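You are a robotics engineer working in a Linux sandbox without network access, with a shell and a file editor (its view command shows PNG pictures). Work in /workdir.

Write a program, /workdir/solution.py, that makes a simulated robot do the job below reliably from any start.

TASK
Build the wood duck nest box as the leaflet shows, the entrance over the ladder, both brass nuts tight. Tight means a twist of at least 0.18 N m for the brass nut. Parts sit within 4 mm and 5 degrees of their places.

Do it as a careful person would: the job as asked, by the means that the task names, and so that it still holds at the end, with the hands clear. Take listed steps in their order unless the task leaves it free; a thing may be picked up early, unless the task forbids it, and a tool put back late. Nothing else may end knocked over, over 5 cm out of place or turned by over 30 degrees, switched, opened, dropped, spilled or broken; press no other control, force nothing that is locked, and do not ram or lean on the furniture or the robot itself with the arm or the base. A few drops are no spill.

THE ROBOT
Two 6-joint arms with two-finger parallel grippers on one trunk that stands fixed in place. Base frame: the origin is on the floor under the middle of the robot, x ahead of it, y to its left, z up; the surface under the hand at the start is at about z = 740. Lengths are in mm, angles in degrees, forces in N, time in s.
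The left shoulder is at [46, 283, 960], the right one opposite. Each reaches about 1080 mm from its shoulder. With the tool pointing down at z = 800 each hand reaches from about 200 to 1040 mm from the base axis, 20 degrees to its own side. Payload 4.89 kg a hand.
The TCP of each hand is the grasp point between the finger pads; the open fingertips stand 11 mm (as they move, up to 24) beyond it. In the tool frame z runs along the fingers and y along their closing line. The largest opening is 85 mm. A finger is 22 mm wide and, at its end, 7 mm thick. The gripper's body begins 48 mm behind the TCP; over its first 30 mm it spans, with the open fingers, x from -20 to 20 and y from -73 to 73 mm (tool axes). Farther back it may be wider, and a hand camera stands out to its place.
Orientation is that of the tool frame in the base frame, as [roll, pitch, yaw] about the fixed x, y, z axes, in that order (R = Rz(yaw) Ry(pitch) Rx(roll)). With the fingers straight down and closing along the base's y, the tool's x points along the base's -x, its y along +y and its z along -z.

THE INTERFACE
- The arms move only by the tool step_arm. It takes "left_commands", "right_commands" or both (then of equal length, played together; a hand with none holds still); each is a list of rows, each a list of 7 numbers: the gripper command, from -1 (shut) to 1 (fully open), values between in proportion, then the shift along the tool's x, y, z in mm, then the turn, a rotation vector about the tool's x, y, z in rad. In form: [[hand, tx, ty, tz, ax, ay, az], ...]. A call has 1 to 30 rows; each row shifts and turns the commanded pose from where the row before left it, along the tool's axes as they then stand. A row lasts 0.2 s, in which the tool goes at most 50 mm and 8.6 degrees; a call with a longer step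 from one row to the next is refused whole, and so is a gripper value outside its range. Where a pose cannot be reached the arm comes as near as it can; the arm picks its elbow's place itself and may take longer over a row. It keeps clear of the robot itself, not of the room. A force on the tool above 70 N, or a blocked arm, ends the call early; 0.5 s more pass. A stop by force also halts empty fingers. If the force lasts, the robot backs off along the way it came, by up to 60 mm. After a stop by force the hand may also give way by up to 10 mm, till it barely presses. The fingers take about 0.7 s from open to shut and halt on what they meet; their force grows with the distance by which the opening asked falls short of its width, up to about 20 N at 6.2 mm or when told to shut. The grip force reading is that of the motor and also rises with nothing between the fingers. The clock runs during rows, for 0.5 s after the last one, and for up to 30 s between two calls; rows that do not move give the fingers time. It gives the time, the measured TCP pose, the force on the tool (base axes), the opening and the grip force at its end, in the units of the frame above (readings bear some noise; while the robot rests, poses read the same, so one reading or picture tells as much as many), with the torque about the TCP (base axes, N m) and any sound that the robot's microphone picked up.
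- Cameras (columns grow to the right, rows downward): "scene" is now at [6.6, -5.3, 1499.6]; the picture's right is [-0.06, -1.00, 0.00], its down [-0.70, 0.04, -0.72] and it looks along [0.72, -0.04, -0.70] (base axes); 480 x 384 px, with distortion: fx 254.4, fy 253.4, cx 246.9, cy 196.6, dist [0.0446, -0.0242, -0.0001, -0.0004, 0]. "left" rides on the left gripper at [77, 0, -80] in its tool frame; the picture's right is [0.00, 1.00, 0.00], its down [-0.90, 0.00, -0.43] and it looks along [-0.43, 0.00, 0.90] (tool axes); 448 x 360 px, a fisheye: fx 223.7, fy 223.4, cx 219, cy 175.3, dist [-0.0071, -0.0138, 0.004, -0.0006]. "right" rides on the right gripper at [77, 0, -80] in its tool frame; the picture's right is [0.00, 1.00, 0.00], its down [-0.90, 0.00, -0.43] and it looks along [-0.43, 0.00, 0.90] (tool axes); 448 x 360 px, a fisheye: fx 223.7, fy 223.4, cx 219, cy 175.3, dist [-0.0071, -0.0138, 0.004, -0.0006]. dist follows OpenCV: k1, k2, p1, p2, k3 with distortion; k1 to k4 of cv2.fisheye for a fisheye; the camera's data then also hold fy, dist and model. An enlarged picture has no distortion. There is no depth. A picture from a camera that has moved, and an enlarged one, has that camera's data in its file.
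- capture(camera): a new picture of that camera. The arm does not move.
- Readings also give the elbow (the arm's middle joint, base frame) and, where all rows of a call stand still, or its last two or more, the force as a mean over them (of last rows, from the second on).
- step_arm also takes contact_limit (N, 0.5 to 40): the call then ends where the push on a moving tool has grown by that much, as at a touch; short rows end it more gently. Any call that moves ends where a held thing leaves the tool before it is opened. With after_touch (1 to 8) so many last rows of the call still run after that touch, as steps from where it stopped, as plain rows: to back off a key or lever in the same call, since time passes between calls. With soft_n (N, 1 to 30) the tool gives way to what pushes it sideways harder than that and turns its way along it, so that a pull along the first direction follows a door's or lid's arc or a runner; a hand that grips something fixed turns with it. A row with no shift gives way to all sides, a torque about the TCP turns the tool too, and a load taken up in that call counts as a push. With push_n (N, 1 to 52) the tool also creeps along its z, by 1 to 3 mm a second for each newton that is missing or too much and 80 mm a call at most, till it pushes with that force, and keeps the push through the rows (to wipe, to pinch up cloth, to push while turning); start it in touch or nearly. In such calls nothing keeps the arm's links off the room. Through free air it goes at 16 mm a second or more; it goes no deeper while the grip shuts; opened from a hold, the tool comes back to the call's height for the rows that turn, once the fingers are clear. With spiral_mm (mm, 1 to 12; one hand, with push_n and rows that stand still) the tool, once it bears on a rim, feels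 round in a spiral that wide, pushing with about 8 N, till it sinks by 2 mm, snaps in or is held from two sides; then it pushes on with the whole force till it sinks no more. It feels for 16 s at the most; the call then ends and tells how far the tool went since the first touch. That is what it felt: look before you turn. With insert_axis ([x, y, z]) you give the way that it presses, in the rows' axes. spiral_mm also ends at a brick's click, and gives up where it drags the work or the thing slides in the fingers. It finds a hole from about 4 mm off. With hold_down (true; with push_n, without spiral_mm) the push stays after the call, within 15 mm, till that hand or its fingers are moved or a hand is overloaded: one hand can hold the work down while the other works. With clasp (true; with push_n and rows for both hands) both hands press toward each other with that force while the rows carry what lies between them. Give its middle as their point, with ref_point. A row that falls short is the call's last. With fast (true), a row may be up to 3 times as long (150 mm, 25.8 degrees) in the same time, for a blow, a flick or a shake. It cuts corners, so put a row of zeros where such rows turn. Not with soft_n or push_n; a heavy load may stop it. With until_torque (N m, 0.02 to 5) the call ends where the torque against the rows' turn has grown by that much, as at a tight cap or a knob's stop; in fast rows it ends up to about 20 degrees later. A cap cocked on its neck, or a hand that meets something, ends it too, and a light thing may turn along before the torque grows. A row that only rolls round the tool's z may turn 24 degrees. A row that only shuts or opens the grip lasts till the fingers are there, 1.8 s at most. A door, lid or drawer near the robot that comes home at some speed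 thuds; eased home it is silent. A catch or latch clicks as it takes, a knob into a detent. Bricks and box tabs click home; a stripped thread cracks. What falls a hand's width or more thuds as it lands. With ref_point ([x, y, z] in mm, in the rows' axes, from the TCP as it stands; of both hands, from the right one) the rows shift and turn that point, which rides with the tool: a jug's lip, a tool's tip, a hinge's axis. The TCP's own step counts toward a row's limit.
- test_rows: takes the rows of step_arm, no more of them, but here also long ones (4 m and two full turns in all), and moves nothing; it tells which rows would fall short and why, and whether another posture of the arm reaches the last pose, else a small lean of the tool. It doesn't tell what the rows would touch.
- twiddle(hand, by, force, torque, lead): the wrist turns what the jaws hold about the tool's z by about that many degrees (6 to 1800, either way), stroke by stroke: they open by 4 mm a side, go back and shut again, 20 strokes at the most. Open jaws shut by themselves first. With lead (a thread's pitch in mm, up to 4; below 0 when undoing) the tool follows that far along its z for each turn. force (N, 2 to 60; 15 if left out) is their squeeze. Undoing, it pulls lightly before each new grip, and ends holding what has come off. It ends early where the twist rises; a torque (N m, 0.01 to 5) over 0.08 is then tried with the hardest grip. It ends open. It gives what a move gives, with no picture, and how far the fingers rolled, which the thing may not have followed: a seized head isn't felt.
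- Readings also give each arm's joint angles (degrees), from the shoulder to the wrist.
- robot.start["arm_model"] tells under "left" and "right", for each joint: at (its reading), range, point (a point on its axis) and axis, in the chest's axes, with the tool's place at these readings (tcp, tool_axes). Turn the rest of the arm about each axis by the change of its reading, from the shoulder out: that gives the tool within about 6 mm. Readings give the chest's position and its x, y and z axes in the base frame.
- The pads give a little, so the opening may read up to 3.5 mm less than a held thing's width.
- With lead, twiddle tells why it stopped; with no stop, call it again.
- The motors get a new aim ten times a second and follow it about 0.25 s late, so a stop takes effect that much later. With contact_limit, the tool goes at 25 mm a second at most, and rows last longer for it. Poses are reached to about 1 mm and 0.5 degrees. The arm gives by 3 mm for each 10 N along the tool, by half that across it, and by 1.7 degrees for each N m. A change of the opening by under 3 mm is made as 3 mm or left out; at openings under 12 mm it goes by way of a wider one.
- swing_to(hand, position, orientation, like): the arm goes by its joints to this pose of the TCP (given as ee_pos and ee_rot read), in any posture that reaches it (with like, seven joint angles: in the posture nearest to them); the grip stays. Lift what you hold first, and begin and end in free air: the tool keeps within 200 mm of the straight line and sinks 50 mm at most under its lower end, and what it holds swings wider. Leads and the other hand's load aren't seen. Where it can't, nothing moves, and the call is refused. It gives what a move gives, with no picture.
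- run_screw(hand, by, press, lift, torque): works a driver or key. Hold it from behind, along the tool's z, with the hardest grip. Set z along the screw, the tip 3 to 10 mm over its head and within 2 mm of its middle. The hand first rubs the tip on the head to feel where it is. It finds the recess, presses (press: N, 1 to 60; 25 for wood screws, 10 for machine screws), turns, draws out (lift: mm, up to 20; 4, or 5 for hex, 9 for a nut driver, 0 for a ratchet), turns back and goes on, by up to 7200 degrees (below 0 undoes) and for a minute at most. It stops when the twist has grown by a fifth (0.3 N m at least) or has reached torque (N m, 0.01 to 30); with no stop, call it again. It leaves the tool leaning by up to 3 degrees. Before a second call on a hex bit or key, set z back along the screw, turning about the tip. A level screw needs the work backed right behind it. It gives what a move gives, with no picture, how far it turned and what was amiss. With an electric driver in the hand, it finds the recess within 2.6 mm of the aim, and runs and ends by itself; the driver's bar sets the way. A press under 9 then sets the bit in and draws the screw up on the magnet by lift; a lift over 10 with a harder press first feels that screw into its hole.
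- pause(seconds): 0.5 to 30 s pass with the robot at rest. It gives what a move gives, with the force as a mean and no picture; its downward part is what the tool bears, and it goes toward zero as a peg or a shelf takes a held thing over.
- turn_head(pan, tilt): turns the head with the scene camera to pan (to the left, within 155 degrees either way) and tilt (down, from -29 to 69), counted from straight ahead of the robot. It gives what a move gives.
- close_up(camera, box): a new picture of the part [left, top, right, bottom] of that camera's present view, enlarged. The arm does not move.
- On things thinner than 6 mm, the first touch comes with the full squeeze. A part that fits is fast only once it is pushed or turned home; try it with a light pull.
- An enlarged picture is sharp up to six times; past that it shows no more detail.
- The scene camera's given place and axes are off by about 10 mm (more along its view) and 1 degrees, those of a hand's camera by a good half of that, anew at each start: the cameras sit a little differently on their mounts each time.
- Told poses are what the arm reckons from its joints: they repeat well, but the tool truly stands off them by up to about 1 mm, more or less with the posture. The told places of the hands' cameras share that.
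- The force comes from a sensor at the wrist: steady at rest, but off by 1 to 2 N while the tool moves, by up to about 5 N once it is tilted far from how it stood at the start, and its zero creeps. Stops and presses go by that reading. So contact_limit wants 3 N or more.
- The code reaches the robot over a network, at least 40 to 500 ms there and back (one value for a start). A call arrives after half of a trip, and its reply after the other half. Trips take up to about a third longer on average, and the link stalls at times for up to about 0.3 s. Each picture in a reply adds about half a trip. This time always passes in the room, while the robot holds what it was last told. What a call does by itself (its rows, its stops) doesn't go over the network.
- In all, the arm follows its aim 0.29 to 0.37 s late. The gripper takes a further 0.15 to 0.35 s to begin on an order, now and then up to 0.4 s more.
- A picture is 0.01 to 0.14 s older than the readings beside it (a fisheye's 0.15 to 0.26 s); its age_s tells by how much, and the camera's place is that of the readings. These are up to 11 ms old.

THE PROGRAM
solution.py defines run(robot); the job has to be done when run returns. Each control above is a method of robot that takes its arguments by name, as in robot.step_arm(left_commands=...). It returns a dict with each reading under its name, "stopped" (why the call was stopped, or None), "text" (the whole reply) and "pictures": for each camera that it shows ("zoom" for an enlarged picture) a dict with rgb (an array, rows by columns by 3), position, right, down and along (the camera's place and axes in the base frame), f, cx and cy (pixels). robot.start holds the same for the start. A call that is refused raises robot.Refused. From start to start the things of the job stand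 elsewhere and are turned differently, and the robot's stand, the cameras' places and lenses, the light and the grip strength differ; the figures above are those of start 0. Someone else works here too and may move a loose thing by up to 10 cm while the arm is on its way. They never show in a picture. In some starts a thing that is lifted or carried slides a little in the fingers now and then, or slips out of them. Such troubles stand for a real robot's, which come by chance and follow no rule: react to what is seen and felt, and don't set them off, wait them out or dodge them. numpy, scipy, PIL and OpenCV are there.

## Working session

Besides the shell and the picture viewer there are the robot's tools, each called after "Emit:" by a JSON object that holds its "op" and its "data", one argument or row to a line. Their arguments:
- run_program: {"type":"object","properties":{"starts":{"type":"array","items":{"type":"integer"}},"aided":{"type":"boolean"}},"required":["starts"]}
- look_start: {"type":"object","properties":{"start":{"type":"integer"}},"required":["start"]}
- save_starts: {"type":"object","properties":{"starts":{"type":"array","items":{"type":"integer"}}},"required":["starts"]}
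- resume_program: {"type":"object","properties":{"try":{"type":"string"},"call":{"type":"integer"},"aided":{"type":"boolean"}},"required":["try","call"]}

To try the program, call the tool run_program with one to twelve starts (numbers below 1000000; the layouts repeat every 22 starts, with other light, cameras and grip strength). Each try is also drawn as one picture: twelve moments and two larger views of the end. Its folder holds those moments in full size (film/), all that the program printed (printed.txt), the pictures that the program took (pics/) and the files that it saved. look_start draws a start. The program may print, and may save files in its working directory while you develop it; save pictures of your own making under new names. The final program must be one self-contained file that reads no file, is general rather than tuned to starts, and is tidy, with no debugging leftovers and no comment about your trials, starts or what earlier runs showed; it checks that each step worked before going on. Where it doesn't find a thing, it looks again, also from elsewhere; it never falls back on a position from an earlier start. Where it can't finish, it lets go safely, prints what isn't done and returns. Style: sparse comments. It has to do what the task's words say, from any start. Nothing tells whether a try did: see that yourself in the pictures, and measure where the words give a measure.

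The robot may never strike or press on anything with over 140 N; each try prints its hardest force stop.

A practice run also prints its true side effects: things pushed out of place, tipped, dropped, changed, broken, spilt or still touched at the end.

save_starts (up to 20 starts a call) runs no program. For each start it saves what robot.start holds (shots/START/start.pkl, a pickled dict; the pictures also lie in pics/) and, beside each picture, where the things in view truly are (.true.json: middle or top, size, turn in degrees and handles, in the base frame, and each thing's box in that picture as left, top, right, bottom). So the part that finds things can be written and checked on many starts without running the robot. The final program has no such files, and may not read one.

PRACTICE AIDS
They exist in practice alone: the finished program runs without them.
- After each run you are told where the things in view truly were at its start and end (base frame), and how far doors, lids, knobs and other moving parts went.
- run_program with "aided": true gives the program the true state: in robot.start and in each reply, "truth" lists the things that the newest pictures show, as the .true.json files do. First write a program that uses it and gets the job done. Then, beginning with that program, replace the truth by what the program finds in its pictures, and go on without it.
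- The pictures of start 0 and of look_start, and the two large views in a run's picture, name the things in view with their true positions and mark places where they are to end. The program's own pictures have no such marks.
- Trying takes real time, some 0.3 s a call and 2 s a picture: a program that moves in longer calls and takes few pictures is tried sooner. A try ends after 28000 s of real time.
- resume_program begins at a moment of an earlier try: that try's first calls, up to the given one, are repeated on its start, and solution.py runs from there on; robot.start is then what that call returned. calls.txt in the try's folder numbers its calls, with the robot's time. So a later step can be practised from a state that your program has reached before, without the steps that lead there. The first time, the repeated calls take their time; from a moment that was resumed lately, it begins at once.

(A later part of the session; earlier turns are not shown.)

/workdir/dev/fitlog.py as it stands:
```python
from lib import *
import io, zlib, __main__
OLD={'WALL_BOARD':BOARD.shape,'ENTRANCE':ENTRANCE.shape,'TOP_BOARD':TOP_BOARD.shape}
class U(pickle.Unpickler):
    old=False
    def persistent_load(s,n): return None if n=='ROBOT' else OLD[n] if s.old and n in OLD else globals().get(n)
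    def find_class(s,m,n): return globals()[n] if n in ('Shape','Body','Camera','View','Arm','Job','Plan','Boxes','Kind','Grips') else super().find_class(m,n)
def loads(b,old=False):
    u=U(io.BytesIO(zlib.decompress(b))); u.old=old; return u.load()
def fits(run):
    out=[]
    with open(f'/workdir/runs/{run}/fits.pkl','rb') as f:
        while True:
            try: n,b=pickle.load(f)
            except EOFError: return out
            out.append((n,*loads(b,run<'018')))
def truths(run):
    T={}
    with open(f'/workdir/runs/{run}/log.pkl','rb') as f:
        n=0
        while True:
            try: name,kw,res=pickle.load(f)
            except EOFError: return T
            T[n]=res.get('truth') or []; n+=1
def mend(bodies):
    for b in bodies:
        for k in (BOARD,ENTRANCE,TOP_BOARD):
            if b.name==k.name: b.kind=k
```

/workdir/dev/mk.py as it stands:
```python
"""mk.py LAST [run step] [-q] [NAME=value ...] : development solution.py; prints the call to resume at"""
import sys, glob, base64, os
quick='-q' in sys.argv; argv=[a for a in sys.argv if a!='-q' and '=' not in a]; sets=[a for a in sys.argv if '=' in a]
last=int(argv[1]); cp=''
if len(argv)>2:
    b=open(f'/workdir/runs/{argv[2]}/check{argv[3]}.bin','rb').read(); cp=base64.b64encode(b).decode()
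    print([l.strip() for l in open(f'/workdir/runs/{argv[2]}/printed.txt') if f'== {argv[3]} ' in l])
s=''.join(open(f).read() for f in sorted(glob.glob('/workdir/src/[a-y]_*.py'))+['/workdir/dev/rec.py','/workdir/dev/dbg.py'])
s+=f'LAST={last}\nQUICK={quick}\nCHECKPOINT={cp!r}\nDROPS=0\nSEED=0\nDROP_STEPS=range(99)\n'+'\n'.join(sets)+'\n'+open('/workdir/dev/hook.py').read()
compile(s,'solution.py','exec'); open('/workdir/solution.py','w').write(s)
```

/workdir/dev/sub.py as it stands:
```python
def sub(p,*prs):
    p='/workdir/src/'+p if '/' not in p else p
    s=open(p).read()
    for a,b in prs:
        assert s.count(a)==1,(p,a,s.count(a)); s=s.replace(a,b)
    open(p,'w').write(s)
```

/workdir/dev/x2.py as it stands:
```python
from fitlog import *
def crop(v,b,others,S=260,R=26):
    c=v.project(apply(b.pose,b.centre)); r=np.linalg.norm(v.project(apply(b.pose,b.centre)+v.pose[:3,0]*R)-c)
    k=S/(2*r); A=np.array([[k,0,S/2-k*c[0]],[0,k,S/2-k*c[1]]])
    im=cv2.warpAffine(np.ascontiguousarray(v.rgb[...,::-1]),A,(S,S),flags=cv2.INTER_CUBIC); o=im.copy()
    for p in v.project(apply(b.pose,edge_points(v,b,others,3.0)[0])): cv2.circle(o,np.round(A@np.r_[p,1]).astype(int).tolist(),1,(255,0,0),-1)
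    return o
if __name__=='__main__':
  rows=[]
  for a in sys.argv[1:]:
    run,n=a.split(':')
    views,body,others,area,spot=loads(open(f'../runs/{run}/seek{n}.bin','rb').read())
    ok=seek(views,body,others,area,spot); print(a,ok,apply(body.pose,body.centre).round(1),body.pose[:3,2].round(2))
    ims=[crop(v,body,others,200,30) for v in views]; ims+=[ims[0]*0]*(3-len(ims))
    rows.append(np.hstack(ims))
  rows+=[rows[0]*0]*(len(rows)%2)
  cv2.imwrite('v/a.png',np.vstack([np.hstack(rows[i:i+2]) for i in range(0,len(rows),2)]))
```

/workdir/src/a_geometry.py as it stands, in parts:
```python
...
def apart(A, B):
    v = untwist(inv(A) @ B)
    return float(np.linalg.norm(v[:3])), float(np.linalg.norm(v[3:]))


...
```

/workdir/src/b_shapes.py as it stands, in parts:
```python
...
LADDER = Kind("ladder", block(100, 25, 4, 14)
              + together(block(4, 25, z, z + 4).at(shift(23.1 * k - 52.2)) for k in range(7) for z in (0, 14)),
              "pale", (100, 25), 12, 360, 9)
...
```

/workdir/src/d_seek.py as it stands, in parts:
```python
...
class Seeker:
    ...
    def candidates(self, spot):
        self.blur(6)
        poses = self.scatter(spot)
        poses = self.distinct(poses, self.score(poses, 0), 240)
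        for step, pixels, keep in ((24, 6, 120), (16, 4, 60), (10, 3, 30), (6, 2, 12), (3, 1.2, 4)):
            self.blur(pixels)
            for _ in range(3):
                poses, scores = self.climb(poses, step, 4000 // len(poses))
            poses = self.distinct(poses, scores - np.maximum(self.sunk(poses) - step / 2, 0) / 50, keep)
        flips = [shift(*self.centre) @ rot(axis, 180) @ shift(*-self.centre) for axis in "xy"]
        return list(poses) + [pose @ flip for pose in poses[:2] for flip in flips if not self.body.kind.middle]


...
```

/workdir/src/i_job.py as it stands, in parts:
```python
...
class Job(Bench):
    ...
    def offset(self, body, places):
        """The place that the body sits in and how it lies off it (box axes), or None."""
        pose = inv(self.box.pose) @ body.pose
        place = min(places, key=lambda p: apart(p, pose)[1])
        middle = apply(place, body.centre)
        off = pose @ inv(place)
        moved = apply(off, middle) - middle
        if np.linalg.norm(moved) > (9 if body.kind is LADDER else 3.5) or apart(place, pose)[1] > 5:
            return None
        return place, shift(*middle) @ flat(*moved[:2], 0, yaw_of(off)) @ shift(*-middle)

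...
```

```bash
cd /workdir; cat src/c_vision.py src/d_finding.py
```

```text
# ---------------------------------------------------------------- pictures and model fitting

FRAME = np.array([p for p in itertools.product(np.linspace(-1, 1, 5), repeat=3) if np.isin(p, (-1, 1)).sum() > 1])


def first_hit(origins, rays, bodies, slack=0.7):
    """At which multiple of its length each ray first meets one of the bodies."""
    out = np.full(len(rays), np.inf)
    for body in bodies:
        for pose, half in zip(body.pose @ body.shape.poses, body.shape.halves - slack):
            start, ray = (origins - pose[:3, 3]) @ pose[:3, :3], rays @ pose[:3, :3]
            ray = 1 / np.where(np.abs(ray) < 1e-6, 1e-6, ray)
            a, b = (-half - start) * ray, (half - start) * ray
            enter, leave = np.minimum(a, b).max(1), np.maximum(a, b).min(1)
            out = np.where((enter < leave) & (leave > 0), np.minimum(enter, out), out)
    return out


def pick(image, uv, mode=cv2.INTER_LINEAR):
    """The image's values at a table of pixels; 0 outside it."""
    uv = uv.astype(np.float32)
    return cv2.remap(image, uv[..., 0], uv[..., 1], mode)


class Camera:
    """pose is the error of the camera's mount, grey the table's colour as it sees it."""

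    def __init__(self, name):
        self.name, self.pose, self.grey = name, np.eye(4), None
        self.spread = [10, 10, 12, 1, 1, 1] if name == "scene" else [4, 4, 5, 0.5, 0.5, 0.5]


class View:
    def __init__(self, picture, camera, gap=85.0):
        self.camera, self.rgb = camera, picture["rgb"]
        self.model = picture.get("model", "pinhole")
        self.dist = picture.get("dist")
        self.focal = np.array([picture["f"], picture.get("fy", picture["f"])])
        self.centre = np.array([picture["cx"], picture["cy"]])
        axes = np.array([picture["right"], picture["down"], picture["along"]]).T
        self.told = frame(Rotation.from_matrix(axes).as_matrix(), picture["position"])
        self.tool = self.told @ inv(CAMERA)
        self.own = [] if camera.name == "scene" else [Body("gripper", fingers_shape(gap), self.tool)]

    @property
    def pose(self):
        return self.told @ self.camera.pose

    def pixels(self, P):
        k = self.dist
        if self.model == "fisheye":
            r = np.maximum(np.hypot(P[..., 0], P[..., 1]), 1e-6)
            t = np.arctan2(r, P[..., 2])
            u = t * t
            scale = t * (1 + u * (k[0] + u * (k[1] + u * (k[2] + u * k[3])))) / r
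            return self.centre + self.focal * P[..., :2] * np.where(t < 1.4, scale, 1e3)[..., None]
        xy = P[..., :2] / np.maximum(P[..., 2:], 1e-3)
        if self.model == "radial":
            u = np.minimum((xy ** 2).sum(-1, keepdims=True), 2.0)
            x, y = xy[..., :1], xy[..., 1:]
            xy = xy * (1 + u * (k[0] + u * (k[1] + u * k[4]))) + np.concatenate(
                [2 * k[2] * x * y + k[3] * (u + 2 * x * x), k[2] * (u + 2 * y * y) + 2 * k[3] * x * y], -1)
        return self.centre + self.focal * xy

    def project(self, P):
        return self.pixels(apply(inv(self.pose), P))

    def inside(self, uv, margin=3):
        h, w = self.rgb.shape[:2]
        ok = (uv >= margin).all(-1) & (uv[..., 0] < w - margin) & (uv[..., 1] < h - margin)
        if self.model == "fisheye":
            ok &= np.linalg.norm(uv - self.centre, axis=-1) < 216 - margin
        return ok

    def hidden(self, P, bodies):
        """Which points have one of the bodies between them and the camera."""
        return first_hit(self.pose[:3, 3], P - self.pose[:3, 3], list(bodies) + self.own) < 1

    def covered(self, uv, bodies):
        """Which pixels lie on or right beside one of the bodies."""
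        mask = np.zeros(self.rgb.shape[:2], np.uint8)
        for body in list(bodies) + self.own:
            for pose, half in zip(inv(self.pose) @ body.pose @ body.shape.poses, body.shape.halves):
                P = apply(pose, FRAME * half)
                P = P[P[:, 2] > np.maximum(5, 0.22 * np.hypot(P[:, 0], P[:, 1]))]
                if len(P) > 2:
                    cv2.fillConvexPoly(mask, cv2.convexHull(np.round(self.pixels(P)).astype(np.int32)), 1)
        return pick(cv2.dilate(mask, np.ones((3, 3))), uv, cv2.INTER_NEAREST) > 0

    def tones(self):
        return cv2.GaussianBlur(np.log(self.rgb.astype(np.float32) + 25), (0, 0), 0.7)

    def slopes(self):
        """For each pixel the tensor (xx, xy, yy) of its colour's slope, of size 1 at a clear edge."""
        gx, gy = (cv2.Sobel(self.tones, cv2.CV_32F, k, 1 - k, scale=0.25) for k in (1, 0))
        tensor = np.stack([(gx * gx).sum(2), (gx * gy).sum(2), (gy * gy).sum(2)], -1)
        size = np.sqrt(tensor[..., 0] + tensor[..., 2]) + 1e-6
        return tensor * (np.clip((size - 0.04) / 0.25, 0, 1) / size ** 2)[..., None]

    def sample(self, uv):
        uv = uv.astype(np.float32)
        return cv2.remap(self.tones, uv[..., 0], uv[..., 1], cv2.INTER_LINEAR, borderMode=cv2.BORDER_REPLICATE)


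def edge_points(view, body, others, spacing=6.0):
    """Points on the body's edges that the view should show, with the edges' directions (body axes)."""
    edges = body.shape.edges
    size = np.linalg.norm(edges[:, 1] - edges[:, 0], axis=1)
    fine = np.maximum(1, np.round(size / 1.2)).astype(int)
    which = np.repeat(np.arange(len(edges)), fine)
    part = (np.arange(len(which)) - np.repeat(np.cumsum(fine) - fine, fine) + 0.5) / fine[which]
    step = (edges[:, 1] - edges[:, 0])[which]
    P = edges[which, 0] + part[:, None] * step
    uv = view.project(apply(body.pose, P))
    run = np.linalg.norm(view.project(apply(body.pose, P + step / fine[which, None])) - uv, axis=1)
    run = np.where(view.inside(uv, 5), np.minimum(run, spacing), 0)
    clear = (np.minimum(part, 1 - part) * size[which] > 1.2) | (size[which] < 6.5)
    keep = (np.diff(np.floor(np.cumsum(run) / spacing), prepend=0) > 0) & clear
    P, step = P[keep], step[keep]
    seen = ~view.hidden(apply(body.pose, P), [body] + [b for b in others if b is not body])
    return P[seen], unit(step[seen])


def edge_geometry(view, pose, P, D):
    """Pixels, image normals and the gradient of the offset along the normal (camera axes)."""
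    M = inv(view.pose) @ pose
    Q = apply(M, P)
    uv = view.pixels(Q)
    J = np.stack([(view.pixels(Q + 0.1 * e) - uv) * 10 for e in np.eye(3)], -1)
    along = unit(np.einsum("nij,nj->ni", J, D @ M[:3, :3].T))
    normal = np.c_[-along[:, 1], along[:, 0]]
    return M, Q, uv, normal, np.einsum("ni,nij->nj", normal, J)


def edge_search(view, uv, normal, reach):
    """Offset (pixels) and strength of the likeliest colour step along each normal."""
    n = int(min(reach.max(), 45)) + 2
    s = np.arange(-n, n + 1.0)
    line = uv[:, None] + s[:, None] * normal[:, None]
    along = np.c_[normal[:, 1], -normal[:, 0]][:, None]
    tones = sum(view.sample(line + k * along) for k in (-2, 0, 2)) / 3
    slope = np.linalg.norm(tones[:, 2:] - tones[:, :-2], axis=2)
    left, mid, right = slope[:, :-2], slope[:, 1:-1], slope[:, 2:]
    s = s[2:-2]
    worth = np.sqrt(np.minimum(mid, 0.5)) * np.exp(-(s / reach[:, None]) ** 2)
    worth *= (mid >= left) & (mid > right) & (np.abs(s) <= reach[:, None])
    rows, best = np.arange(len(uv)), worth.argmax(1)
    left, mid, right = left[rows, best], mid[rows, best], right[rows, best]
    offset = s[best] + np.clip(0.5 * (right - left) / np.maximum(2 * mid - left - right, 1e-6), -0.5, 0.5)
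    return offset, np.where(worth[rows, best] > 0, mid, 0)


def fit(views, loose, others=(), reach=6.0):
    """Moves bodies (and camera mounts) till their edges lie on those in the views.

    loose maps each body or camera to its six prior spreads (mm, degrees; own axes).
    Returns for each body the share of its edge points that were found, and their number.
    """
    keys, first = list(loose), [k.pose for k in loose]
    spread = np.maximum(np.concatenate(list(loose.values())), 1e-4)
    bodies = [k for k in keys if isinstance(k, Body)]
    everything = bodies + [b for b in others if b not in bodies]
    moved = np.zeros(len(spread))
    reaches = [reach * 0.6 ** k for k in range(9) if reach * 0.6 ** k > 1.2] + [1.0, 1.0]
    for turn, span in enumerate(reaches):
        if turn in (0, len(reaches) - 2):
            points = [(v, b, *edge_points(v, b, everything)) for v in views for b in bodies]
            points = [p for p in points if len(p[2])]
        matches = []
        for view, body, P, D in points:
            _, _, uv, normal, slope = edge_geometry(view, body.pose, P, D)
            window = np.maximum(span * np.linalg.norm(slope, axis=1), 2.5)
            offset, strength = edge_search(view, uv, normal, window)
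            matches.append((uv + offset[:, None] * normal, np.clip((strength - 0.03) / 0.12, 0, 1), window))
        for softness in (0.5, 0.35, 0.25):
            H, b = np.diag(spread ** -2.0), -moved / spread ** 2
            found = {body: [0, 0] for body in bodies}
            for (view, body, P, D), (target, trust, window) in zip(points, matches):
                M, Q, uv, normal, slope = edge_geometry(view, body.pose, P, D)
                error = ((target - uv) * normal).sum(1)
                weight = trust / (1 + (error / (softness * window)) ** 2) ** 2 / (0.6 * window) ** 2
                own = slope @ M[:3, :3]
                J = np.zeros((len(P), len(spread)))
                k = 6 * keys.index(body)
                J[:, k:k + 6] = np.c_[own, np.radians(np.cross(P, own))]
                if view.camera in loose:
                    k = 6 * keys.index(view.camera)
                    J[:, k:k + 6] = -np.c_[slope, np.radians(np.cross(Q, slope))]
                H += J.T @ (J * weight[:, None])
                b += J.T @ (weight * error)
                close = np.abs(error) < np.maximum(1.2, 0.6 * np.linalg.norm(slope, axis=1))
                found[body][0] += int((close & (trust > 0.25)).sum())
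                found[body][1] += len(P)
            moved += np.linalg.solve(H, b)
            for k, key in enumerate(keys):
                key.pose = first[k] @ twist(moved[6 * k:6 * k + 6])
    return {body: (hits / max(count, 1), count) for body, (hits, count) in found.items()}


def steps(extent, step):
    n = int(extent / step + 0.5)
    return np.arange(-n, n + 1) * step


def across(normals):
    """Weights for a slope tensor that reward a slope along the normal and punish one across it."""
    x, y = normals[..., 0], normals[..., 1]
    return np.stack([1.3 * x * x - 0.3, 2.6 * x * y, 1.3 * y * y - 0.3], -1)


def sweep(view, body, others=(), **ranges):
    """Moves the body to the best of a grid of poses (x, y, z, roll, pitch, yaw; own axes)."""
    P, D = edge_points(view, body, others)
    if len(P) < 8:
        return 0.0
    P, D = P[::len(P) // 300 + 1], D[::len(P) // 300 + 1]
    x, y, z, roll, pitch, yaw = (ranges.get(k, [0.0]) for k in ("x", "y", "z", "roll", "pitch", "yaw"))
    moves = np.array(list(itertools.product(x, y, z)), float)
    grain = max([np.diff(v)[0] for v in (x, y, z) if len(v) > 1], default=1.0)
    slope = edge_geometry(view, body.pose, P, D)[4]
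    blur = max(0.8, 0.45 * grain * np.median(np.linalg.norm(slope, axis=1)))
    tensor = cv2.GaussianBlur(view.slopes, (0, 0), blur)
    best, start = -1.0, body.pose
    for turn in itertools.product(roll, pitch, yaw):
        turned = twist(np.r_[0, 0, 0, turn])
        form = across(edge_geometry(view, start @ turned, P, D)[3])
        for chunk in np.array_split(moves, len(moves) // 400 + 1):
            uv = view.project(apply(start, apply(turned, P) + chunk[:, None]))
            score = (pick(tensor, uv) * form).sum(2).mean(1)
            if score.max() > best:
                best, body.pose = score.max(), start @ shift(*chunk[score.argmax()]) @ turned
    return float(best)


def match(view, body):
    """The share of the body's edges that the view shows at best near its pose, and the pose where it does."""
    best = 0.0, body.pose
    for extent, depth, turn in ((39, 7, 0), (84, 28, 0), (84, 35, 2)):
        trial = body.at(body.pose)
        sweep(view, trial, x=steps(extent, 3), y=steps(extent, 3), z=steps(depth, 7), yaw=steps(turn, 2))
        sweep(view, trial, x=steps(4.5, 1.5), y=steps(3, 1.5), z=steps(6, 3), yaw=steps(2.4, 0.8))
        share = fit([view], {trial: [5, 5, 5, 1, 1, 1]}, reach=3.5)[trial][0]
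        best = max(best, (share, trial.pose), key=lambda option: option[0])
        if share > 0.85:
            break
    return best


def calibrate(views, body, spread):
    """Finds the body in the views of one camera, and from the differences the camera's mount; tells if it could."""
    camera, start = views[0].camera, body.pose
    matches = [(view, *match(view, body)) for view in views]
    seen = [(view, inv(view.pose) @ pose) for view, share, pose in matches if share > 0.78]
    if len(seen) < 2:
        return False
    prior = np.maximum(np.r_[spread, camera.spread], 1e-3)

    def misfit(v):
        errors = [untwist(inv(start @ twist(v[:6])) @ view.told @ twist(v[6:]) @ local) for view, local in seen]
        return np.r_[(np.array(errors) / [1, 1, 1, 0.4, 0.4, 0.2]).ravel(), v / prior]

    v = least_squares(misfit, np.zeros(12), x_scale=prior).x
    body.pose, camera.pose = start @ twist(v[:6]), twist(v[6:])
    return fit([view for view, _ in seen], {body: spread, camera: camera.spread}, reach=2.5)[body][0] > 0.72


# ---------------------------------------------------------------- finding things by their colour

# Ranges of red over green, green over blue and brightness (logarithms), counted from the table's.
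COLOURS = {
    "table": ((-0.06, 0.07), (-0.06, 0.09), (-1.2, 0.18)),
    "paper": ((-0.12, 0.02), (-0.14, 0.05), (0.15, 2.0)),
    "cedar": ((0.21, 0.8), (0.2, 1.3), (-2.0, 0.45)),
    "green": ((-0.45, -0.07), (0.1, 0.7), (-2.0, 0.2)),
    "pale": ((-0.08, 0.2), (0.07, 0.42), (-0.05, 2.0)),
    "brass": ((-0.08, 0.28), (0.38, 1.8), (-0.6, 0.7)),
}
CELL, LEAFLET = 3.0, 440.0


def hues(view, uv):
    t = view.sample(uv)
    return np.stack([t[..., 0] - t[..., 1], t[..., 1] - t[..., 2], t[..., 1]], -1)


def coloured(view, uv, colour):
    low, high = np.array(COLOURS[colour]).T
    c = hues(view, uv) - view.camera.grey
    return ((c > low) & (c < high)).all(-1)


def grid(area, z, cell=CELL):
    x, y = np.meshgrid(np.arange(area[0], area[1], cell), np.arange(area[2], area[3], cell))
    return np.stack([x, y, np.full_like(x, z)], -1)


def learn_grey(views, area):
    """The commonest dull colour on the table is the table's."""
    seen = []
    for view in views:
        uv = view.project(grid(area, TABLE, 8.0))
        seen.append(hues(view, uv)[view.inside(uv)])
    c = np.concatenate(seen)
    c = c[(np.abs(c[:, :2] - 0.09) < 0.2).all(1) & (c[:, 2] > 4.3)]
    tries = c[::len(c) // 60 + 1]
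    grey = max(tries, key=lambda g: (np.abs(c - g) < (0.03, 0.03, 0.15)).all(1).sum())
    views[0].camera.grey = np.median(c[(np.abs(c - grey) < (0.05, 0.05, 0.3)).all(1)], axis=0)


def chart(views, P, colour, others):
    """For a grid of points: 1 where the colour shows, -1 where another does, 0 where nothing is seen."""
    total, count = np.zeros(P.shape[:2]), np.zeros(P.shape[:2])
    for view in views:
        uv = view.project(P)
        seen = view.inside(uv) & ~view.covered(uv, others)
        total += seen * np.where(coloured(view, uv, colour), 1, -1)
        count += seen
    return (total / np.maximum(count, 1)).astype(np.float32)


def blobs(views, area, kind, others, count=3):
    """The likeliest poses on the table for a flat thing of that kind, with their scores."""
    a, b = kind.half
    margin = math.hypot(a, b) + 15
    P = grid(np.add(area, (-margin, margin, -margin, margin)), TABLE + kind.level)
    image = chart(views, P, kind.colour, others)
    x, y = np.meshgrid(*[steps(margin, CELL)] * 2)
    yaws = [0.0] if kind.period == 0 else np.arange(0, 90 if a == b else 180, 5.0)
    scores = []
    for yaw in yaws:
        c, s = math.cos(math.radians(yaw)), math.sin(math.radians(yaw))
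        out = np.maximum(np.abs(c * x + s * y) - a, np.abs(c * y - s * x) - b) if kind.period else np.hypot(x, y) - a
        core, ring = out < -1, (out > 3) & (out < 14)
        scores.append(cv2.filter2D(image, -1, (core / core.sum() - ring / ring.sum()).astype(np.float32) / 2))
    score, which = np.max(scores, 0), np.argmax(scores, 0)
    score[(P[..., 0] < area[0]) | (P[..., 0] > area[1]) | (P[..., 1] < area[2]) | (P[..., 1] > area[3])] = 0
    found = []
    while len(found) < count and score.max() > 0.2:
        at = np.unravel_index(score.argmax(), score.shape)
        found.append((flat(*P[at][:2], TABLE, yaws[which[at]]), float(score[at])))
        score[np.linalg.norm(P - P[at], axis=-1) < 1.6 * b] = 0
    return found


LYING = [8, 8, 0, 0, 0, 4]


def settle(views, body, others, extent, turn):
    """Fits a body that lies flat near its present pose; gives the share of its edges found and their number."""
    view = max(views, key=lambda v: len(edge_points(v, body, others)[0]))
    if extent > 3:
        sweep(view, body, others, x=steps(extent, 2), y=steps(extent, 2), yaw=steps(turn, 1.5))
    return fit(views, {body: np.multiply(LYING, [1, 1, 1, 1, 1, turn > 0])}, others, reach=3.5)[body]


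def borne_out(views, body, others):
    """Whether a fair part of the body is seen to hide the table, and it cuts into nothing else."""
    a, b = body.kind.half
    P = apply(body.pose, grid((-0.7 * a, 0.71 * a, -0.7 * b, 0.71 * b), body.kind.level, 0.2 * b))
    bare = chart(views, P, "table", others)
    solids = Boxes.join([Boxes.of(other.shape, other.pose) for other in others])
    return ((bare < 0).mean() > max(0.25, 2 * (bare > 0).mean())
            and Boxes.of(body.shape, body.pose[None]).distance(solids)[0] > -3)


def guesses(kind):
    """The turns that leave the outline alike but not the thing."""
    return range(0, kind.period or 1, 90 if kind.half[0] == kind.half[1] else 180)


def find(views, area, kind, others):
    """The body of that kind that is best borne out by colour and edges, or None."""
    best, merit = None, 0.0
    candidates = blobs(views, area, kind, others)
    for pose, score in candidates:
        if score < 0.7 * candidates[0][1]:
            break
        for turn in guesses(kind):
            body = Body.of(kind, pose @ rot("z", turn))
            share, count = settle(views, body, others, kind.half[1] / 8 + 5, 4.5 * (kind.period > 0))
            if share > 0.55 and count > 12 and share + score > merit and borne_out(views, body, others):
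                best, merit = body, share + score
    return best


def longest_run(values):
    """Start and end of the stretch with the greatest sum."""
    total = np.r_[0, np.cumsum(values)]
    end = int((total - np.minimum.accumulate(total)).argmax())
    return int(total[:end + 1].argmin()), end - 1


def find_table(views, area, others):
    """The table top's bounds: near, far, right, left."""
    P = grid(area, TABLE)
    image = chart(views, P, "table", others)
    right, left = longest_run(image[:, image.shape[1] // 3:2 * image.shape[1] // 3].sum(1))
    near, far = longest_run(image[right:left + 1].sum(0))
    return P[0, near, 0], P[0, far, 0], P[right, 0, 1], P[left, 0, 1]


def find_leaflet(views, area, others):
    """A block behind the leaflet's lower edge, or None."""
    P = grid(area, TABLE)
    paper = (chart(views, P, "paper", others) > 0).astype(np.uint8)
    paper = cv2.morphologyEx(cv2.morphologyEx(paper, cv2.MORPH_CLOSE, np.ones((5, 5))), cv2.MORPH_OPEN, np.ones((5, 5)))
    outlines = cv2.findContours(paper, cv2.RETR_EXTERNAL, cv2.CHAIN_APPROX_SIMPLE)[0]
    outline = max(outlines, key=cv2.contourArea, default=None)
    if outline is None or cv2.contourArea(outline) * CELL ** 2 < 5000:
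        return None
    hull = cv2.approxPolyDP(cv2.convexHull(outline), 2.5, True)[:, 0]
    corners = P[hull[:, 1], hull[:, 0]]
    a, b = max(zip(corners, np.roll(corners, 1, axis=0)), key=lambda e: e[1][1] - e[0][1])
    pose = flat(*a, math.degrees(math.atan2(a[0] - b[0], b[1] - a[1])))
    Q = apply(inv(pose), P[outline[:, 0, 1], outline[:, 0, 0]])
    ends = Q[Q[:, 0] < 50, 1]
    unseen = max(6, LEAFLET - np.ptp(ends))
    return Body("leaflet", cuboid((-6, ends.min() - unseen, 0), (200, ends.max() + unseen, 330)), pose)
```

```bash
cd /workdir; cat dev/rec.py dev/dbg.py dev/t_redo.py dev/digest.sh
```

```text
class Recorder:
    def __init__(self, robot):
        import pickle
        self._r, self.Refused, self.start = robot, robot.Refused, robot.start
        self._f = open('log.pkl', 'wb'); self._p = pickle; self.n = 0
        self._put('start', {}, robot.start)
    def _put(self, name, kw, res):
        out = dict(res) if isinstance(res, dict) else res
        if isinstance(out, dict) and 'pictures' in out:
            out['pictures'] = {c: {**p, 'rgb': cv2.imencode('.png', np.ascontiguousarray(p['rgb']))[1]} for c, p in out['pictures'].items()}
        self._p.dump((name, kw, out), self._f); self._f.flush()
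    def __getattr__(self, name):
        def call(**kw):
            res = getattr(self._r, name)(**kw); self.n += 1
            self._put(name, kw, res); return res
        return call


# ================= development only
import pickle, io, base64, zlib, traceback, time as _time
class _P(pickle.Pickler):
    def persistent_id(self, o):
        if isinstance(o, Recorder): return 'ROBOT'
        return _NAMES.get(id(o))
class _U(pickle.Unpickler):
    def persistent_load(self, n): return None if n == 'ROBOT' else globals()[n]
def dumps(o):
    global _NAMES
    _NAMES = {id(v): k for k, v in globals().items() if isinstance(v, (Shape, Kind, Grips)) or isinstance(v, type) and v in (Shape, Body, Camera, View, Arm, Job, Plan, Boxes)}
    f = io.BytesIO(); _P(f).dump(o); return zlib.compress(f.getvalue(), 1)
def loads(b): return _U(io.BytesIO(zlib.decompress(b))).load()
LOG = {'on': False, 'rec': None, 'n0': 0}
def _v(a, n=1): return '[' + ' '.join(f'{x:.{n}f}' for x in a) + ']'
def say(*a): print(f"{LOG['rec'].n + LOG['n0']:4d}", *a, flush=True)
_fit = fit
def fit(views, loose, others=(), reach=6.0):
    if not LOG['on']: return _fit(views, loose, others, reach)
    for v in views: v.__dict__.pop('tones', None); v.__dict__.pop('slopes', None)
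    with open('fits.pkl', 'ab') as f: pickle.dump((LOG['rec'].n + LOG['n0'], dumps((views, loose, list(others), reach))), f)
    before = {b: b.pose for b in loose}
    out = _fit(views, loose, others, reach)
    say('   fit', ' | '.join(f"{b.name} {_v(untwist(inv(before[b]) @ b.pose))} {out[b][0]:.2f}/{out[b][1]}" for b in out))
    return out
def _wrap(name, after):
    old = getattr(Job, name)
    def new(self, *a, **k):
        r = old(self, *a, **k); after(self, r, *a, **k); return r
    setattr(Job, name, new)
def _call(self, r, name, **k):
    hand = k.get('hand') or ('left' if 'left_commands' in k else 'right')
    opts = {a: b for a, b in k.items() if 'commands' not in a and a not in ('insert_axis', 'hand')}
    heard = [l for l in self.state['text'].split('\n') if 'heard' in l or 'sound' in l]
    if heard: say('   SOUND', heard)
    if r or name != 'step_arm' or 'push_n' in k:
        say('  ', name, hand, opts, _v(self.state[hand + '_ee_pos']), 'F', _v(self.force(hand)), 'gap', self.gap(hand), '->', 'CONTACT' if r and 'as much as was asked' in r else r, '|', self.state['text'].split('\nclock')[0][:260].replace('\n', ' ') if name != 'step_arm' or 'spiral_mm' in k else '')
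_wrap('call', _call)
def _gname(g): return next(k for k, v in globals().items() if v is g)
_wrap('take', lambda s, r, b, p: say('  took', b.name, _gname(p.grips), p.hand, 'at', _v(b.pose[:3, 3]), f'{yaw_of(b.pose):.0f}', _v(b.pose[:3, 2], 2), 'grip', _v(p.grip[:3, 3]), _v(p.grip[:3, 2], 2), 'off', _v(untwist(inv(p.grip) @ s.held[p.hand][1])), 'gap', s.gap(p.hand)))
_wrap('seat', lambda s, r, h, goal, *a, **k: say('  seat', r, _v(untwist(inv(goal) @ s.held[h][0].pose)), 'box', _v(s.box.pose[:3, 3]), f'{yaw_of(s.box.pose):.1f}'))
_wrap('set_down', lambda s, r, h, goal: say('  set down at', _v(goal[:3, 3]), f'{yaw_of(goal):.0f}', _v(goal[:3, 2], 2)))
_wrap('install', lambda s, r, b, *a, **k: say('  installed', b.name, _v(untwist(r))))
_seek = seek
def seek(views, body, others, area, spot):
    for v in views: v.__dict__.pop('tones', None); v.__dict__.pop('slopes', None)
    open(f"seek{LOG['rec'].n + LOG['n0']}.bin", 'wb').write(dumps((views, body, others, area, spot)))
    on, LOG['on'] = LOG['on'], False
    ok = _seek(views, body, others, area, spot)
    LOG['on'] = on
    mid = apply(body.pose, body.shape.edges.reshape(-1, 3).mean(0))
    say('  SEEK', body.name, ok, 'spot', _v(spot, 0), 'middle', _v(mid), f'{yaw_of(body.pose):.0f}', 'x', _v(body.pose[:3, 0], 2), 'z', _v(body.pose[:3, 2], 2))
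    return ok
def run(robot):
    robot = LOG['rec'] = Recorder(robot); first = 0
    if CHECKPOINT:
        first, LOG['n0'], job = loads(base64.b64decode(CHECKPOINT)); job.robot = robot; job.state = robot.start
    else:
        job = Job(robot)
    try:
        for k, (name, step) in enumerate(job.steps()):
            if k < first: continue
            LOG['on'] = k > 0
            job.state = {a: b for a, b in job.state.items() if a != 'pictures'}
            open(f'check{k}.bin', 'wb').write(dumps((k, robot.n + LOG['n0'], job)))
            say(f"== {k} {name}  t={job.state['clock']:.0f} real={_time.time() % 100000:.0f}")
            if k >= LAST: return
            LOG['k'] = k
            step()
            if k == 0: say(' | '.join(f"{b.name} {_v(b.pose[:2, 3], 0)} {yaw_of(b.pose):.0f}" for b in job.things if 'board' not in b.name), _v(job.area, 0))
        say('ALL DONE')
    except Failed as e:
        say('FAILED', e)
    except Exception:
        traceback.print_exc(file=__import__('sys').stdout)
    LOG['k'] = 99
    job.clear_hands()
"""t_redo.py RUN:STEP:SEEK ... : plans on from the pose found in that seek (fake robot)"""
import sys; ARGS=sys.argv[1:]; sys.argv=['x']
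from t_step import *
import io,contextlib
def at_seek(run,k,n):
    job=resume(run,k); job.shunned=[]
    views,body,others,area,spot=fitlog.loads(open(f'/workdir/runs/{run}/seek{n}.bin','rb').read())
    line=[l for l in open(f'/workdir/runs/{run}/printed.txt') if l.startswith(f'{n:4d}   SEEK')][0]
    g=lambda key:np.array(line.split(f' {key} [')[1].split(']')[0].split(),float)
    x,z=unit(g('x')),unit(g('z')); y=unit(np.cross(z,x)); R=np.c_[np.cross(y,z),y,z]
    pose=frame(R,g('middle')-R@body.shape.edges.reshape(-1,3).mean(0))
    same=[t for t in job.things if t.name==body.name]
    if body.kind is NUT and len(same)<len([o for o in others if o.name=='nut'])+1:
        b=[t for t in job.nuts.values() if t not in job.things][0]; job.things.append(b)
    else: b=max(same,key=lambda t:min([np.abs(t.pose-o.pose).max() for o in others if o.name==body.name],default=0))
    b.pose=pose
    return job,b,views
if __name__=='__main__':
  for a in ARGS:
    run,k,n=a.split(':'); k=int(k); job,b,views=at_seek(run,k,int(n)); t=time.time()
    job.persist=lambda b,a:a()
    print(a,play(job,k,k+1),round(time.time()-t),'s',' | '.join(job.log),flush=True)
#!/bin/bash
# digest.sh BATCH : troubles and recoveries
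for r in /workdir/runs/$1_*; do echo "# $(basename $r)"; grep -a -E 'trying again|SEEK|FAILED|ALL DONE|LETTING|SOUND|Traceback|Error|TAB_|END_|STUD_|seat False|set down at .* \[.* (0\.[0-8].|-[01]\...)\]$|may show' $r/printed.txt | grep -v 'out of reach\|SOUND' | sed -e 's/| clock.*//' -e 's/spot \[[^]]*\] //' -e 's/ x \[[^]]*\]//' -e 's/ grip \[.*off/ off/' -e 's/: trying again//' | uniq -f1 | cut -c1-150 | head -${2:-14}; done
```

```bash
cd /workdir/dev; python - <<'E'
from sub import sub
sub('d_seek.py',("""        return list(poses) + [pose @ flip for pose in poses[:2] for flip in flips if not self.body.kind.middle]
""","""        doubtful = [] if self.body.kind.middle else [self.body.pose, *poses[:2]]
        return list(poses) + [pose @ flip for pose in doubtful for flip in flips]
"""))
sub('i_job.py',("""        if np.linalg.norm(moved) > (9 if body.kind is LADDER else 3.5) or apart(place, pose)[1] > 5:
""","""        if np.linalg.norm(moved / (5, 5, 3.5)) > (2 if body.kind is LADDER else 1) or apart(place, pose)[1] > 5:
"""))
E
python x2.py 019_start58:552 019_start58:576; grep -a SEEK ../runs/019_start58/printed.txt | cut -c1-160
```

```text
019_start58:552 True [765.6 230.9 761.9] [ 0.02  1.   -0.1 ]
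019_start58:576 True [766.5 230.8 762.5] [-0.01  1.   -0.1 ]
  28   SEEK floor True spot [740 1 760] middle [993.7 -4.7 789.9] -11 x [0.98 -0.18 0.00] z [-0.00 -0.00 1.00]
  44   SEEK nut False spot [760 217 768] middle [811.0 105.2 746.0] 0 x [1.00 0.00 0.00] z [-0.00 0.00 1.00]
  50   SEEK nut True spot [760 217 768] middle [801.9 399.3 774.5] 91 x [-0.01 0.74 0.67] z [-1.00 -0.04 0.03]
  56   SEEK nut False spot [800 399 775] middle [801.9 399.3 774.5] 91 x [-0.01 0.74 0.67] z [-1.00 -0.04 0.03]
  62   SEEK nut False spot [718 171 760] middle [801.9 399.3 774.5] 91 x [-0.01 0.74 0.67] z [-1.00 -0.04 0.03]
  68   SEEK nut False spot [998 171 760] middle [801.9 399.3 774.5] 91 x [-0.01 0.74 0.67] z [-1.00 -0.04 0.03]
  74   SEEK nut False spot [718 507 760] middle [801.9 399.3 774.5] 91 x [-0.01 0.74 0.67] z [-1.00 -0.04 0.03]
  81   SEEK nut False spot [998 507 760] middle [801.9 399.3 774.5] 91 x [-0.01 0.74 0.67] z [-1.00 -0.04 0.03]
  88   SEEK nut False spot [718 -165 760] middle [801.9 399.3 774.5] 91 x [-0.01 0.74 0.67] z [-1.00 -0.04 0.03]
  95   SEEK nut True spot [998 -165 760] middle [810.1 -312.4 802.1] 145 x [-0.26 0.18 -0.95] z [-0.97 -0.02 0.26]
 101   SEEK nut False spot [809 -312 802] middle [810.1 -312.4 802.1] 145 x [-0.26 0.18 -0.95] z [-0.97 -0.02 0.26]
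 108   SEEK nut False spot [718 -501 760] middle [810.1 -312.4 802.1] 145 x [-0.26 0.18 -0.95] z [-0.97 -0.02 0.26]
 114   SEEK nut False spot [998 -501 760] middle [810.1 -312.4 802.1] 145 x [-0.26 0.18 -0.95] z [-0.97 -0.02 0.26]
 181   SEEK wall board True spot [691 165 760] middle [671.1 178.3 793.7] -180 x [-1.00 -0.00 0.00] z [0.00 0.35 0.94]
 208   SEEK wall board True spot [846 29 760] middle [844.0 31.6 795.0] -93 x [-0.05 -1.00 -0.00] z [-0.00 0.00 1.00]
 296   SEEK wall board True spot [738 -334 768] middle [736.1 -333.8 804.3] -180 x [-1.00 -0.01 0.00] z [0.00 -0.00 1.00]
 375   SEEK wall board True spot [750 415 768] middle [716.4 448.4 812.8] -3 x [1.00 -0.05 0.03] z [0.00 0.52 0.85]
 403   SEEK top board True spot [740 468 768] middle [742.1 467.0 787.4] 180 x [-1.00 0.00 0.00] z [0.00 -0.00 1.00]
 484   SEEK nut False spot [816 -312 760] middle [810.1 -312.4 802.1] 145 x [-0.26 0.18 -0.95] z [-0.97 -0.02 0.26]
 490   SEEK nut False spot [816 -312 760] middle [810.1 -312.4 802.1] 145 x [-0.26 0.18 -0.95] z [-0.97 -0.02 0.26]
 496   SEEK nut False spot [718 -165 760] middle [810.1 -312.4 802.1] 145 x [-0.26 0.18 -0.95] z [-0.97 -0.02 0.26]
 502   SEEK nut False spot [718 -501 760] middle [810.1 -312.4 802.1] 145 x [-0.26 0.18 -0.95] z [-0.97 -0.02 0.26]
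 508   SEEK nut False spot [998 -165 760] middle [810.1 -312.4 802.1] 145 x [-0.26 0.18 -0.95] z [-0.97 -0.02 0.26]
 514   SEEK nut False spot [998 -501 760] middle [810.1 -312.4 802.1] 145 x [-0.26 0.18 -0.95] z [-0.97 -0.02 0.26]
 521   SEEK nut True spot [718 171 760] middle [765.3 230.1 762.3] -176 x [-0.55 -0.04 -0.83] z [0.00 1.00 -0.05]
 528   SEEK nut True spot [765 232 762] middle [765.8 230.5 763.3] -178 x [-0.56 -0.02 -0.83] z [-0.01 1.00 -0.01]
 534   SEEK nut True spot [766 224 768] middle [766.4 230.0 761.5] -177 x [-0.56 -0.03 -0.83] z [-0.01 1.00 -0.03]
 540   SEEK nut True spot [766 231 761] middle [766.1 230.3 762.7] -178 x [-0.56 -0.02 -0.83] z [-0.00 1.00 -0.02]
 546   SEEK nut True spot [766 224 768] middle [766.2 235.0 758.7] -56 x [0.09 -0.13 -0.99] z [-0.08 -0.99 0.12]
 552   SEEK nut True spot [766 234 759] middle [765.7 235.9 760.8] -50 x [0.09 -0.11 -0.99] z [-0.03 -0.99 0.10]
 558   SEEK nut True spot [766 242 768] middle [766.2 235.7 760.1] -50 x [0.09 -0.10 -0.99] z [-0.03 -0.99 0.10]
 564   SEEK nut True spot [766 234 760] middle [766.0 236.1 762.2] -47 x [0.09 -0.10 -0.99] z [0.00 -1.00 0.10]
 570   SEEK nut True spot [766 242 768] middle [765.8 235.8 760.6] -45 x [0.09 -0.09 -0.99] z [-0.00 -1.00 0.09]
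 576   SEEK nut True spot [766 234 761] middle [766.3 236.0 761.9] -44 x [0.09 -0.09 -0.99] z [0.00 -1.00 0.09]
 582   SEEK nut True spot [766 242 768] middle [766.6 235.9 760.5] -45 x [0.09 -0.09 -0.99] z [-0.00 -1.00 0.09]
 588   SEEK nut True spot [767 234 761] middle [766.4 236.2 761.9] -45 x [0.09 -0.09 -0.99] z [0.01 -1.00 0.09]
 594   SEEK nut True spot [766 242 768] middle [765.4 235.8 760.0] -46 x [0.09 -0.09 -0.99] z [0.00 -1.00 0.10]
 600   SEEK nut True spot [765 234 760] middle [765.6 230.5 763.1] 180 x [-0.61 0.00 0.79] z [-0.01 1.00 -0.01]
 606   SEEK nut True spot [766 224 768] middle [765.2 230.1 761.3] 179 x [-0.61 0.02 0.79] z [-0.01 1.00 -0.03]
 612   SEEK nut True spot [765 232 761] middle [765.7 230.7 763.2] 180 x [-0.61 0.00 0.79] z [-0.01 1.00 -0.01]
 618   SEEK nut True spot [766 225 768] middle [765.7 236.4 760.6] -8 x [0.68 -0.09 -0.72] z [-0.07 -1.00 0.06]
 624   SEEK nut True spot [766 235 761] middle [765.7 230.5 763.5] -173 x [-0.13 -0.02 -0.99] z [-0.01 1.00 -0.02]
```

```bash
cd /workdir/dev; (time python t_plan.py 2>&1 | tail -30) 2>&1 | cut -c1-200 > /tmp/tp.txt & (time python t_many.py 1 2 2>&1 | tail -12) 2>&1 | cut -c1-200 > /tmp/tm.txt; wait; cat /tmp/tp.txt /tmp/tm.txt
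```

```text
006_start0 y0 0 OK sim 576 s, 227 calls, 48 pics, cpu 17, low 8.0 []
    nut:l x2 t10 r58/55 c11/20->657,552,90 | nut:r x0 t20 r51/48 c5/40->657,-584,180 | lad:l x11 t45 r34/50 c8/40 | way29 c15 | flo:l x98 t15 r63/56 c40/40->682,0,0 | plumb left [[-1.0, 0.0, 0.0], [0.
006_start2 y0 100 OK sim 548 s, 217 calls, 46 pics, cpu 17, low 6.5 [('a roof half', 8)]
    nut:r x-0 t25 r50/49 c13/40->633,-608,0 | lad:l x11 t45 r35/53 c14/40 | way30 c14 | flo:l x98 t0 r59/58 c40/40->682,-36,0 | plumb left [[-1.0, 0.0, 0.0], [0.0, 0.0, -1.0]] | roo:l x9 t28 r23/22 c4
006_start4 y0 150 OK sim 555 s, 219 calls, 46 pics, cpu 13, low 4.6 []
    nut:l x-0 t20 r50/44 c7/15->897,536,0 | nut:l x-2 t25 r49/49 c16/40->641,552,0 | lad:l x11 t45 r29/56 c8/40 | way26 c10 | flo:l x98 t0 r63/63 c36/40->682,-36,0 | plumb left [[-1.0, 0.0, 0.0], [0.0
007_start1 y0 0 OK sim 557 s, 221 calls, 46 pics, cpu 12, low 7.0 []
    nut:l x-0 t5 r45/57 c15/36->633,552,0 | nut:r x0 t0 r32/57 c10/29->617,-608,0 | lad:r x10 t40 r31/50 c22/40 | way33 c18 | flo:r x-98 t15 r43/52 c40/40->682,0,0 | plumb left [[-1.0, 0.0, 0.0], [0.0
007_start5 y0 50 OK sim 588 s, 229 calls, 48 pics, cpu 16, low 10.1 []
    nut:l x-0 t20 r51/47 c19/40->657,552,180 | nut:r x0 t20 r52/52 c14/34->817,-608,180 | lad:r x11 t45 r25/26 c23/28 | way43 c10 | flo:l x98 t15 r39/55 c40/40->682,-20,0 | plumb left [[-1.0, 0.0, 0.0
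007_start7 y0 0 OK sim 560 s, 221 calls, 46 pics, cpu 12, low 8.5 []
    nut:r x-2 t20 r56/52 c24/26->617,-616,0 | nut:l x-5 t25 r47/47 c21/31->881,544,-90 | lad:r x-19 t45 r25/45 c19/27 | way32 c7 | flo:l x-98 t15 r49/52 c40/40->682,0,-0 | plumb left [[-1.0, 0.0, 0.0]
007_start9 y0 50 OK sim 561 s, 222 calls, 46 pics, cpu 13, low 7.1 []
    nut:l x-0 t20 r51/47 c18/40->657,552,180 | nut:r x0 t20 r52/48 c12/36->617,-616,180 | lad:l x-4 t45 r38/42 c13/40 | way32 c14 | flo:l x98 t15 r58/55 c40/40->682,-20,0 | plumb left [[-1.0, 0.0, 0.0
007_start10 y0 0 OK sim 587 s, 232 calls, 50 pics, cpu 20, low 7.0 []
    nut:l x-0 t20 r51/45 c23/40->881,544,180 | nut:r x-4 t25 r45/47 c11/40->657,-584,90 | lad:l x-4 t45 r38/48 c6/40 | way29 c15 | flo:l x98 t15 r62/56 c40/40->682,0,0 | plumb left [[-1.0, 0.0, 0.0], 
007_start12 y0 100 OK sim 556 s, 219 calls, 46 pics, cpu 15, low 12.0 []
    nut:r x0 t10 r59/61 c17/40->657,-584,180 | nut:l x-0 t15 r55/46 c20/40->657,552,180 | lad:l x-4 t45 r32/65 c15/40 | way27 c14 | flo:l x-98 t15 r54/56 c40/40->682,-36,0 | plumb left [[-1.0, 0.0, 0.
007_start13 y0 50 OK sim 571 s, 225 calls, 48 pics, cpu 15, low 7.6 []
    nut:l x-0 t15 r56/49 c23/40->657,552,180 | nut:r x0 t15 r56/54 c16/40->649,-592,180 | lad:l x-4 t45 r28/68 c9/34 | way29 c18 | flo:l x98 t15 r51/55 c40/40->682,-20,0 | plumb left [[-1.0, 0.0, 0.0]
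007_start14 y0 0 OK sim 580 s, 229 calls, 48 pics, cpu 13, low 10.0 []
    nut:l x-2 t5 r57/50 c26/35->881,544,-90 | nut:r x0 t20 r51/44 c28/36->617,-608,180 | way8 c27 | way8 c27 | flo:r x-98 t30 r42/40 c40/20->940,-30,-0 | lad:l x11 t45 r30/14 c19/40 | way29 c37 | flo:
007_start15 y0 0 OK sim 570 s, 223 calls, 46 pics, cpu 12, low 3.6 []
    nut:l x0 t5 r55/57 c13/36->633,552,180 | nut:r x0 t20 r51/53 c12/29->833,-608,180 | lad:l x-5 t40 r38/26 c27/39 | way42 c14 | flo:r x98 t15 r35/56 c40/40->682,0,0 | plumb left [[-1.0, 0.0, 0.0], [
007_start16 y0 150 OK sim 547 s, 218 calls, 46 pics, cpu 13, low 11.4 []
    nut:l x-2 t5 r65/37 c24/34->881,536,-90 | nut:l x-0 t5 r66/60 c22/36->633,552,0 | lad:l x11 t45 r27/55 c35/40 | way33 c13 | flo:l x98 t15 r39/55 c40/40->682,-36,0 | plumb left [[-1.0, 0.0, 0.0], [
007_start17 y0 50 OK sim 575 s, 226 calls, 48 pics, cpu 11, low 4.1 []
    nut:l x-0 t15 r56/43 c28/40->881,544,180 | nut:r x0 t5 r56/51 c11/40->617,-608,90 | lad:r x-5 t40 r32/22 c13/39 | way21 c28 | flo:l x-98 t0 r62/60 c40/40->682,-20,0 | plumb left [[-1.0, 0.0, 0.0],
007_start18 y0 -50 OK sim 589 s, 229 calls, 48 pics, cpu 9, low 13.6 []
    nut:l x2 t15 r50/36 c14/39->881,544,0 | nut:r x2 t25 r49/49 c14/40->617,-608,180 | lad:l x-4 t45 r36/30 c16/40 | way43 c13 | flo:r x98 t15 r55/55 c40/40->682,0,0 | plumb left [[-1.0, 0.0, 0.0], [0

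real	3m28.884s
user	2m13.053s
sys	0m0.791s
1 lay2 FAILED a roof half: in the roof half is out of reach: trying again the roof half is out of reach: trying again the roof half could not be handled 17s roo:l
35 of 36

real	3m16.073s
user	4m24.994s
sys	0m1.756s
```

```bash
cd /workdir; python dev/mk.py 99
```

```text
(no output)
```

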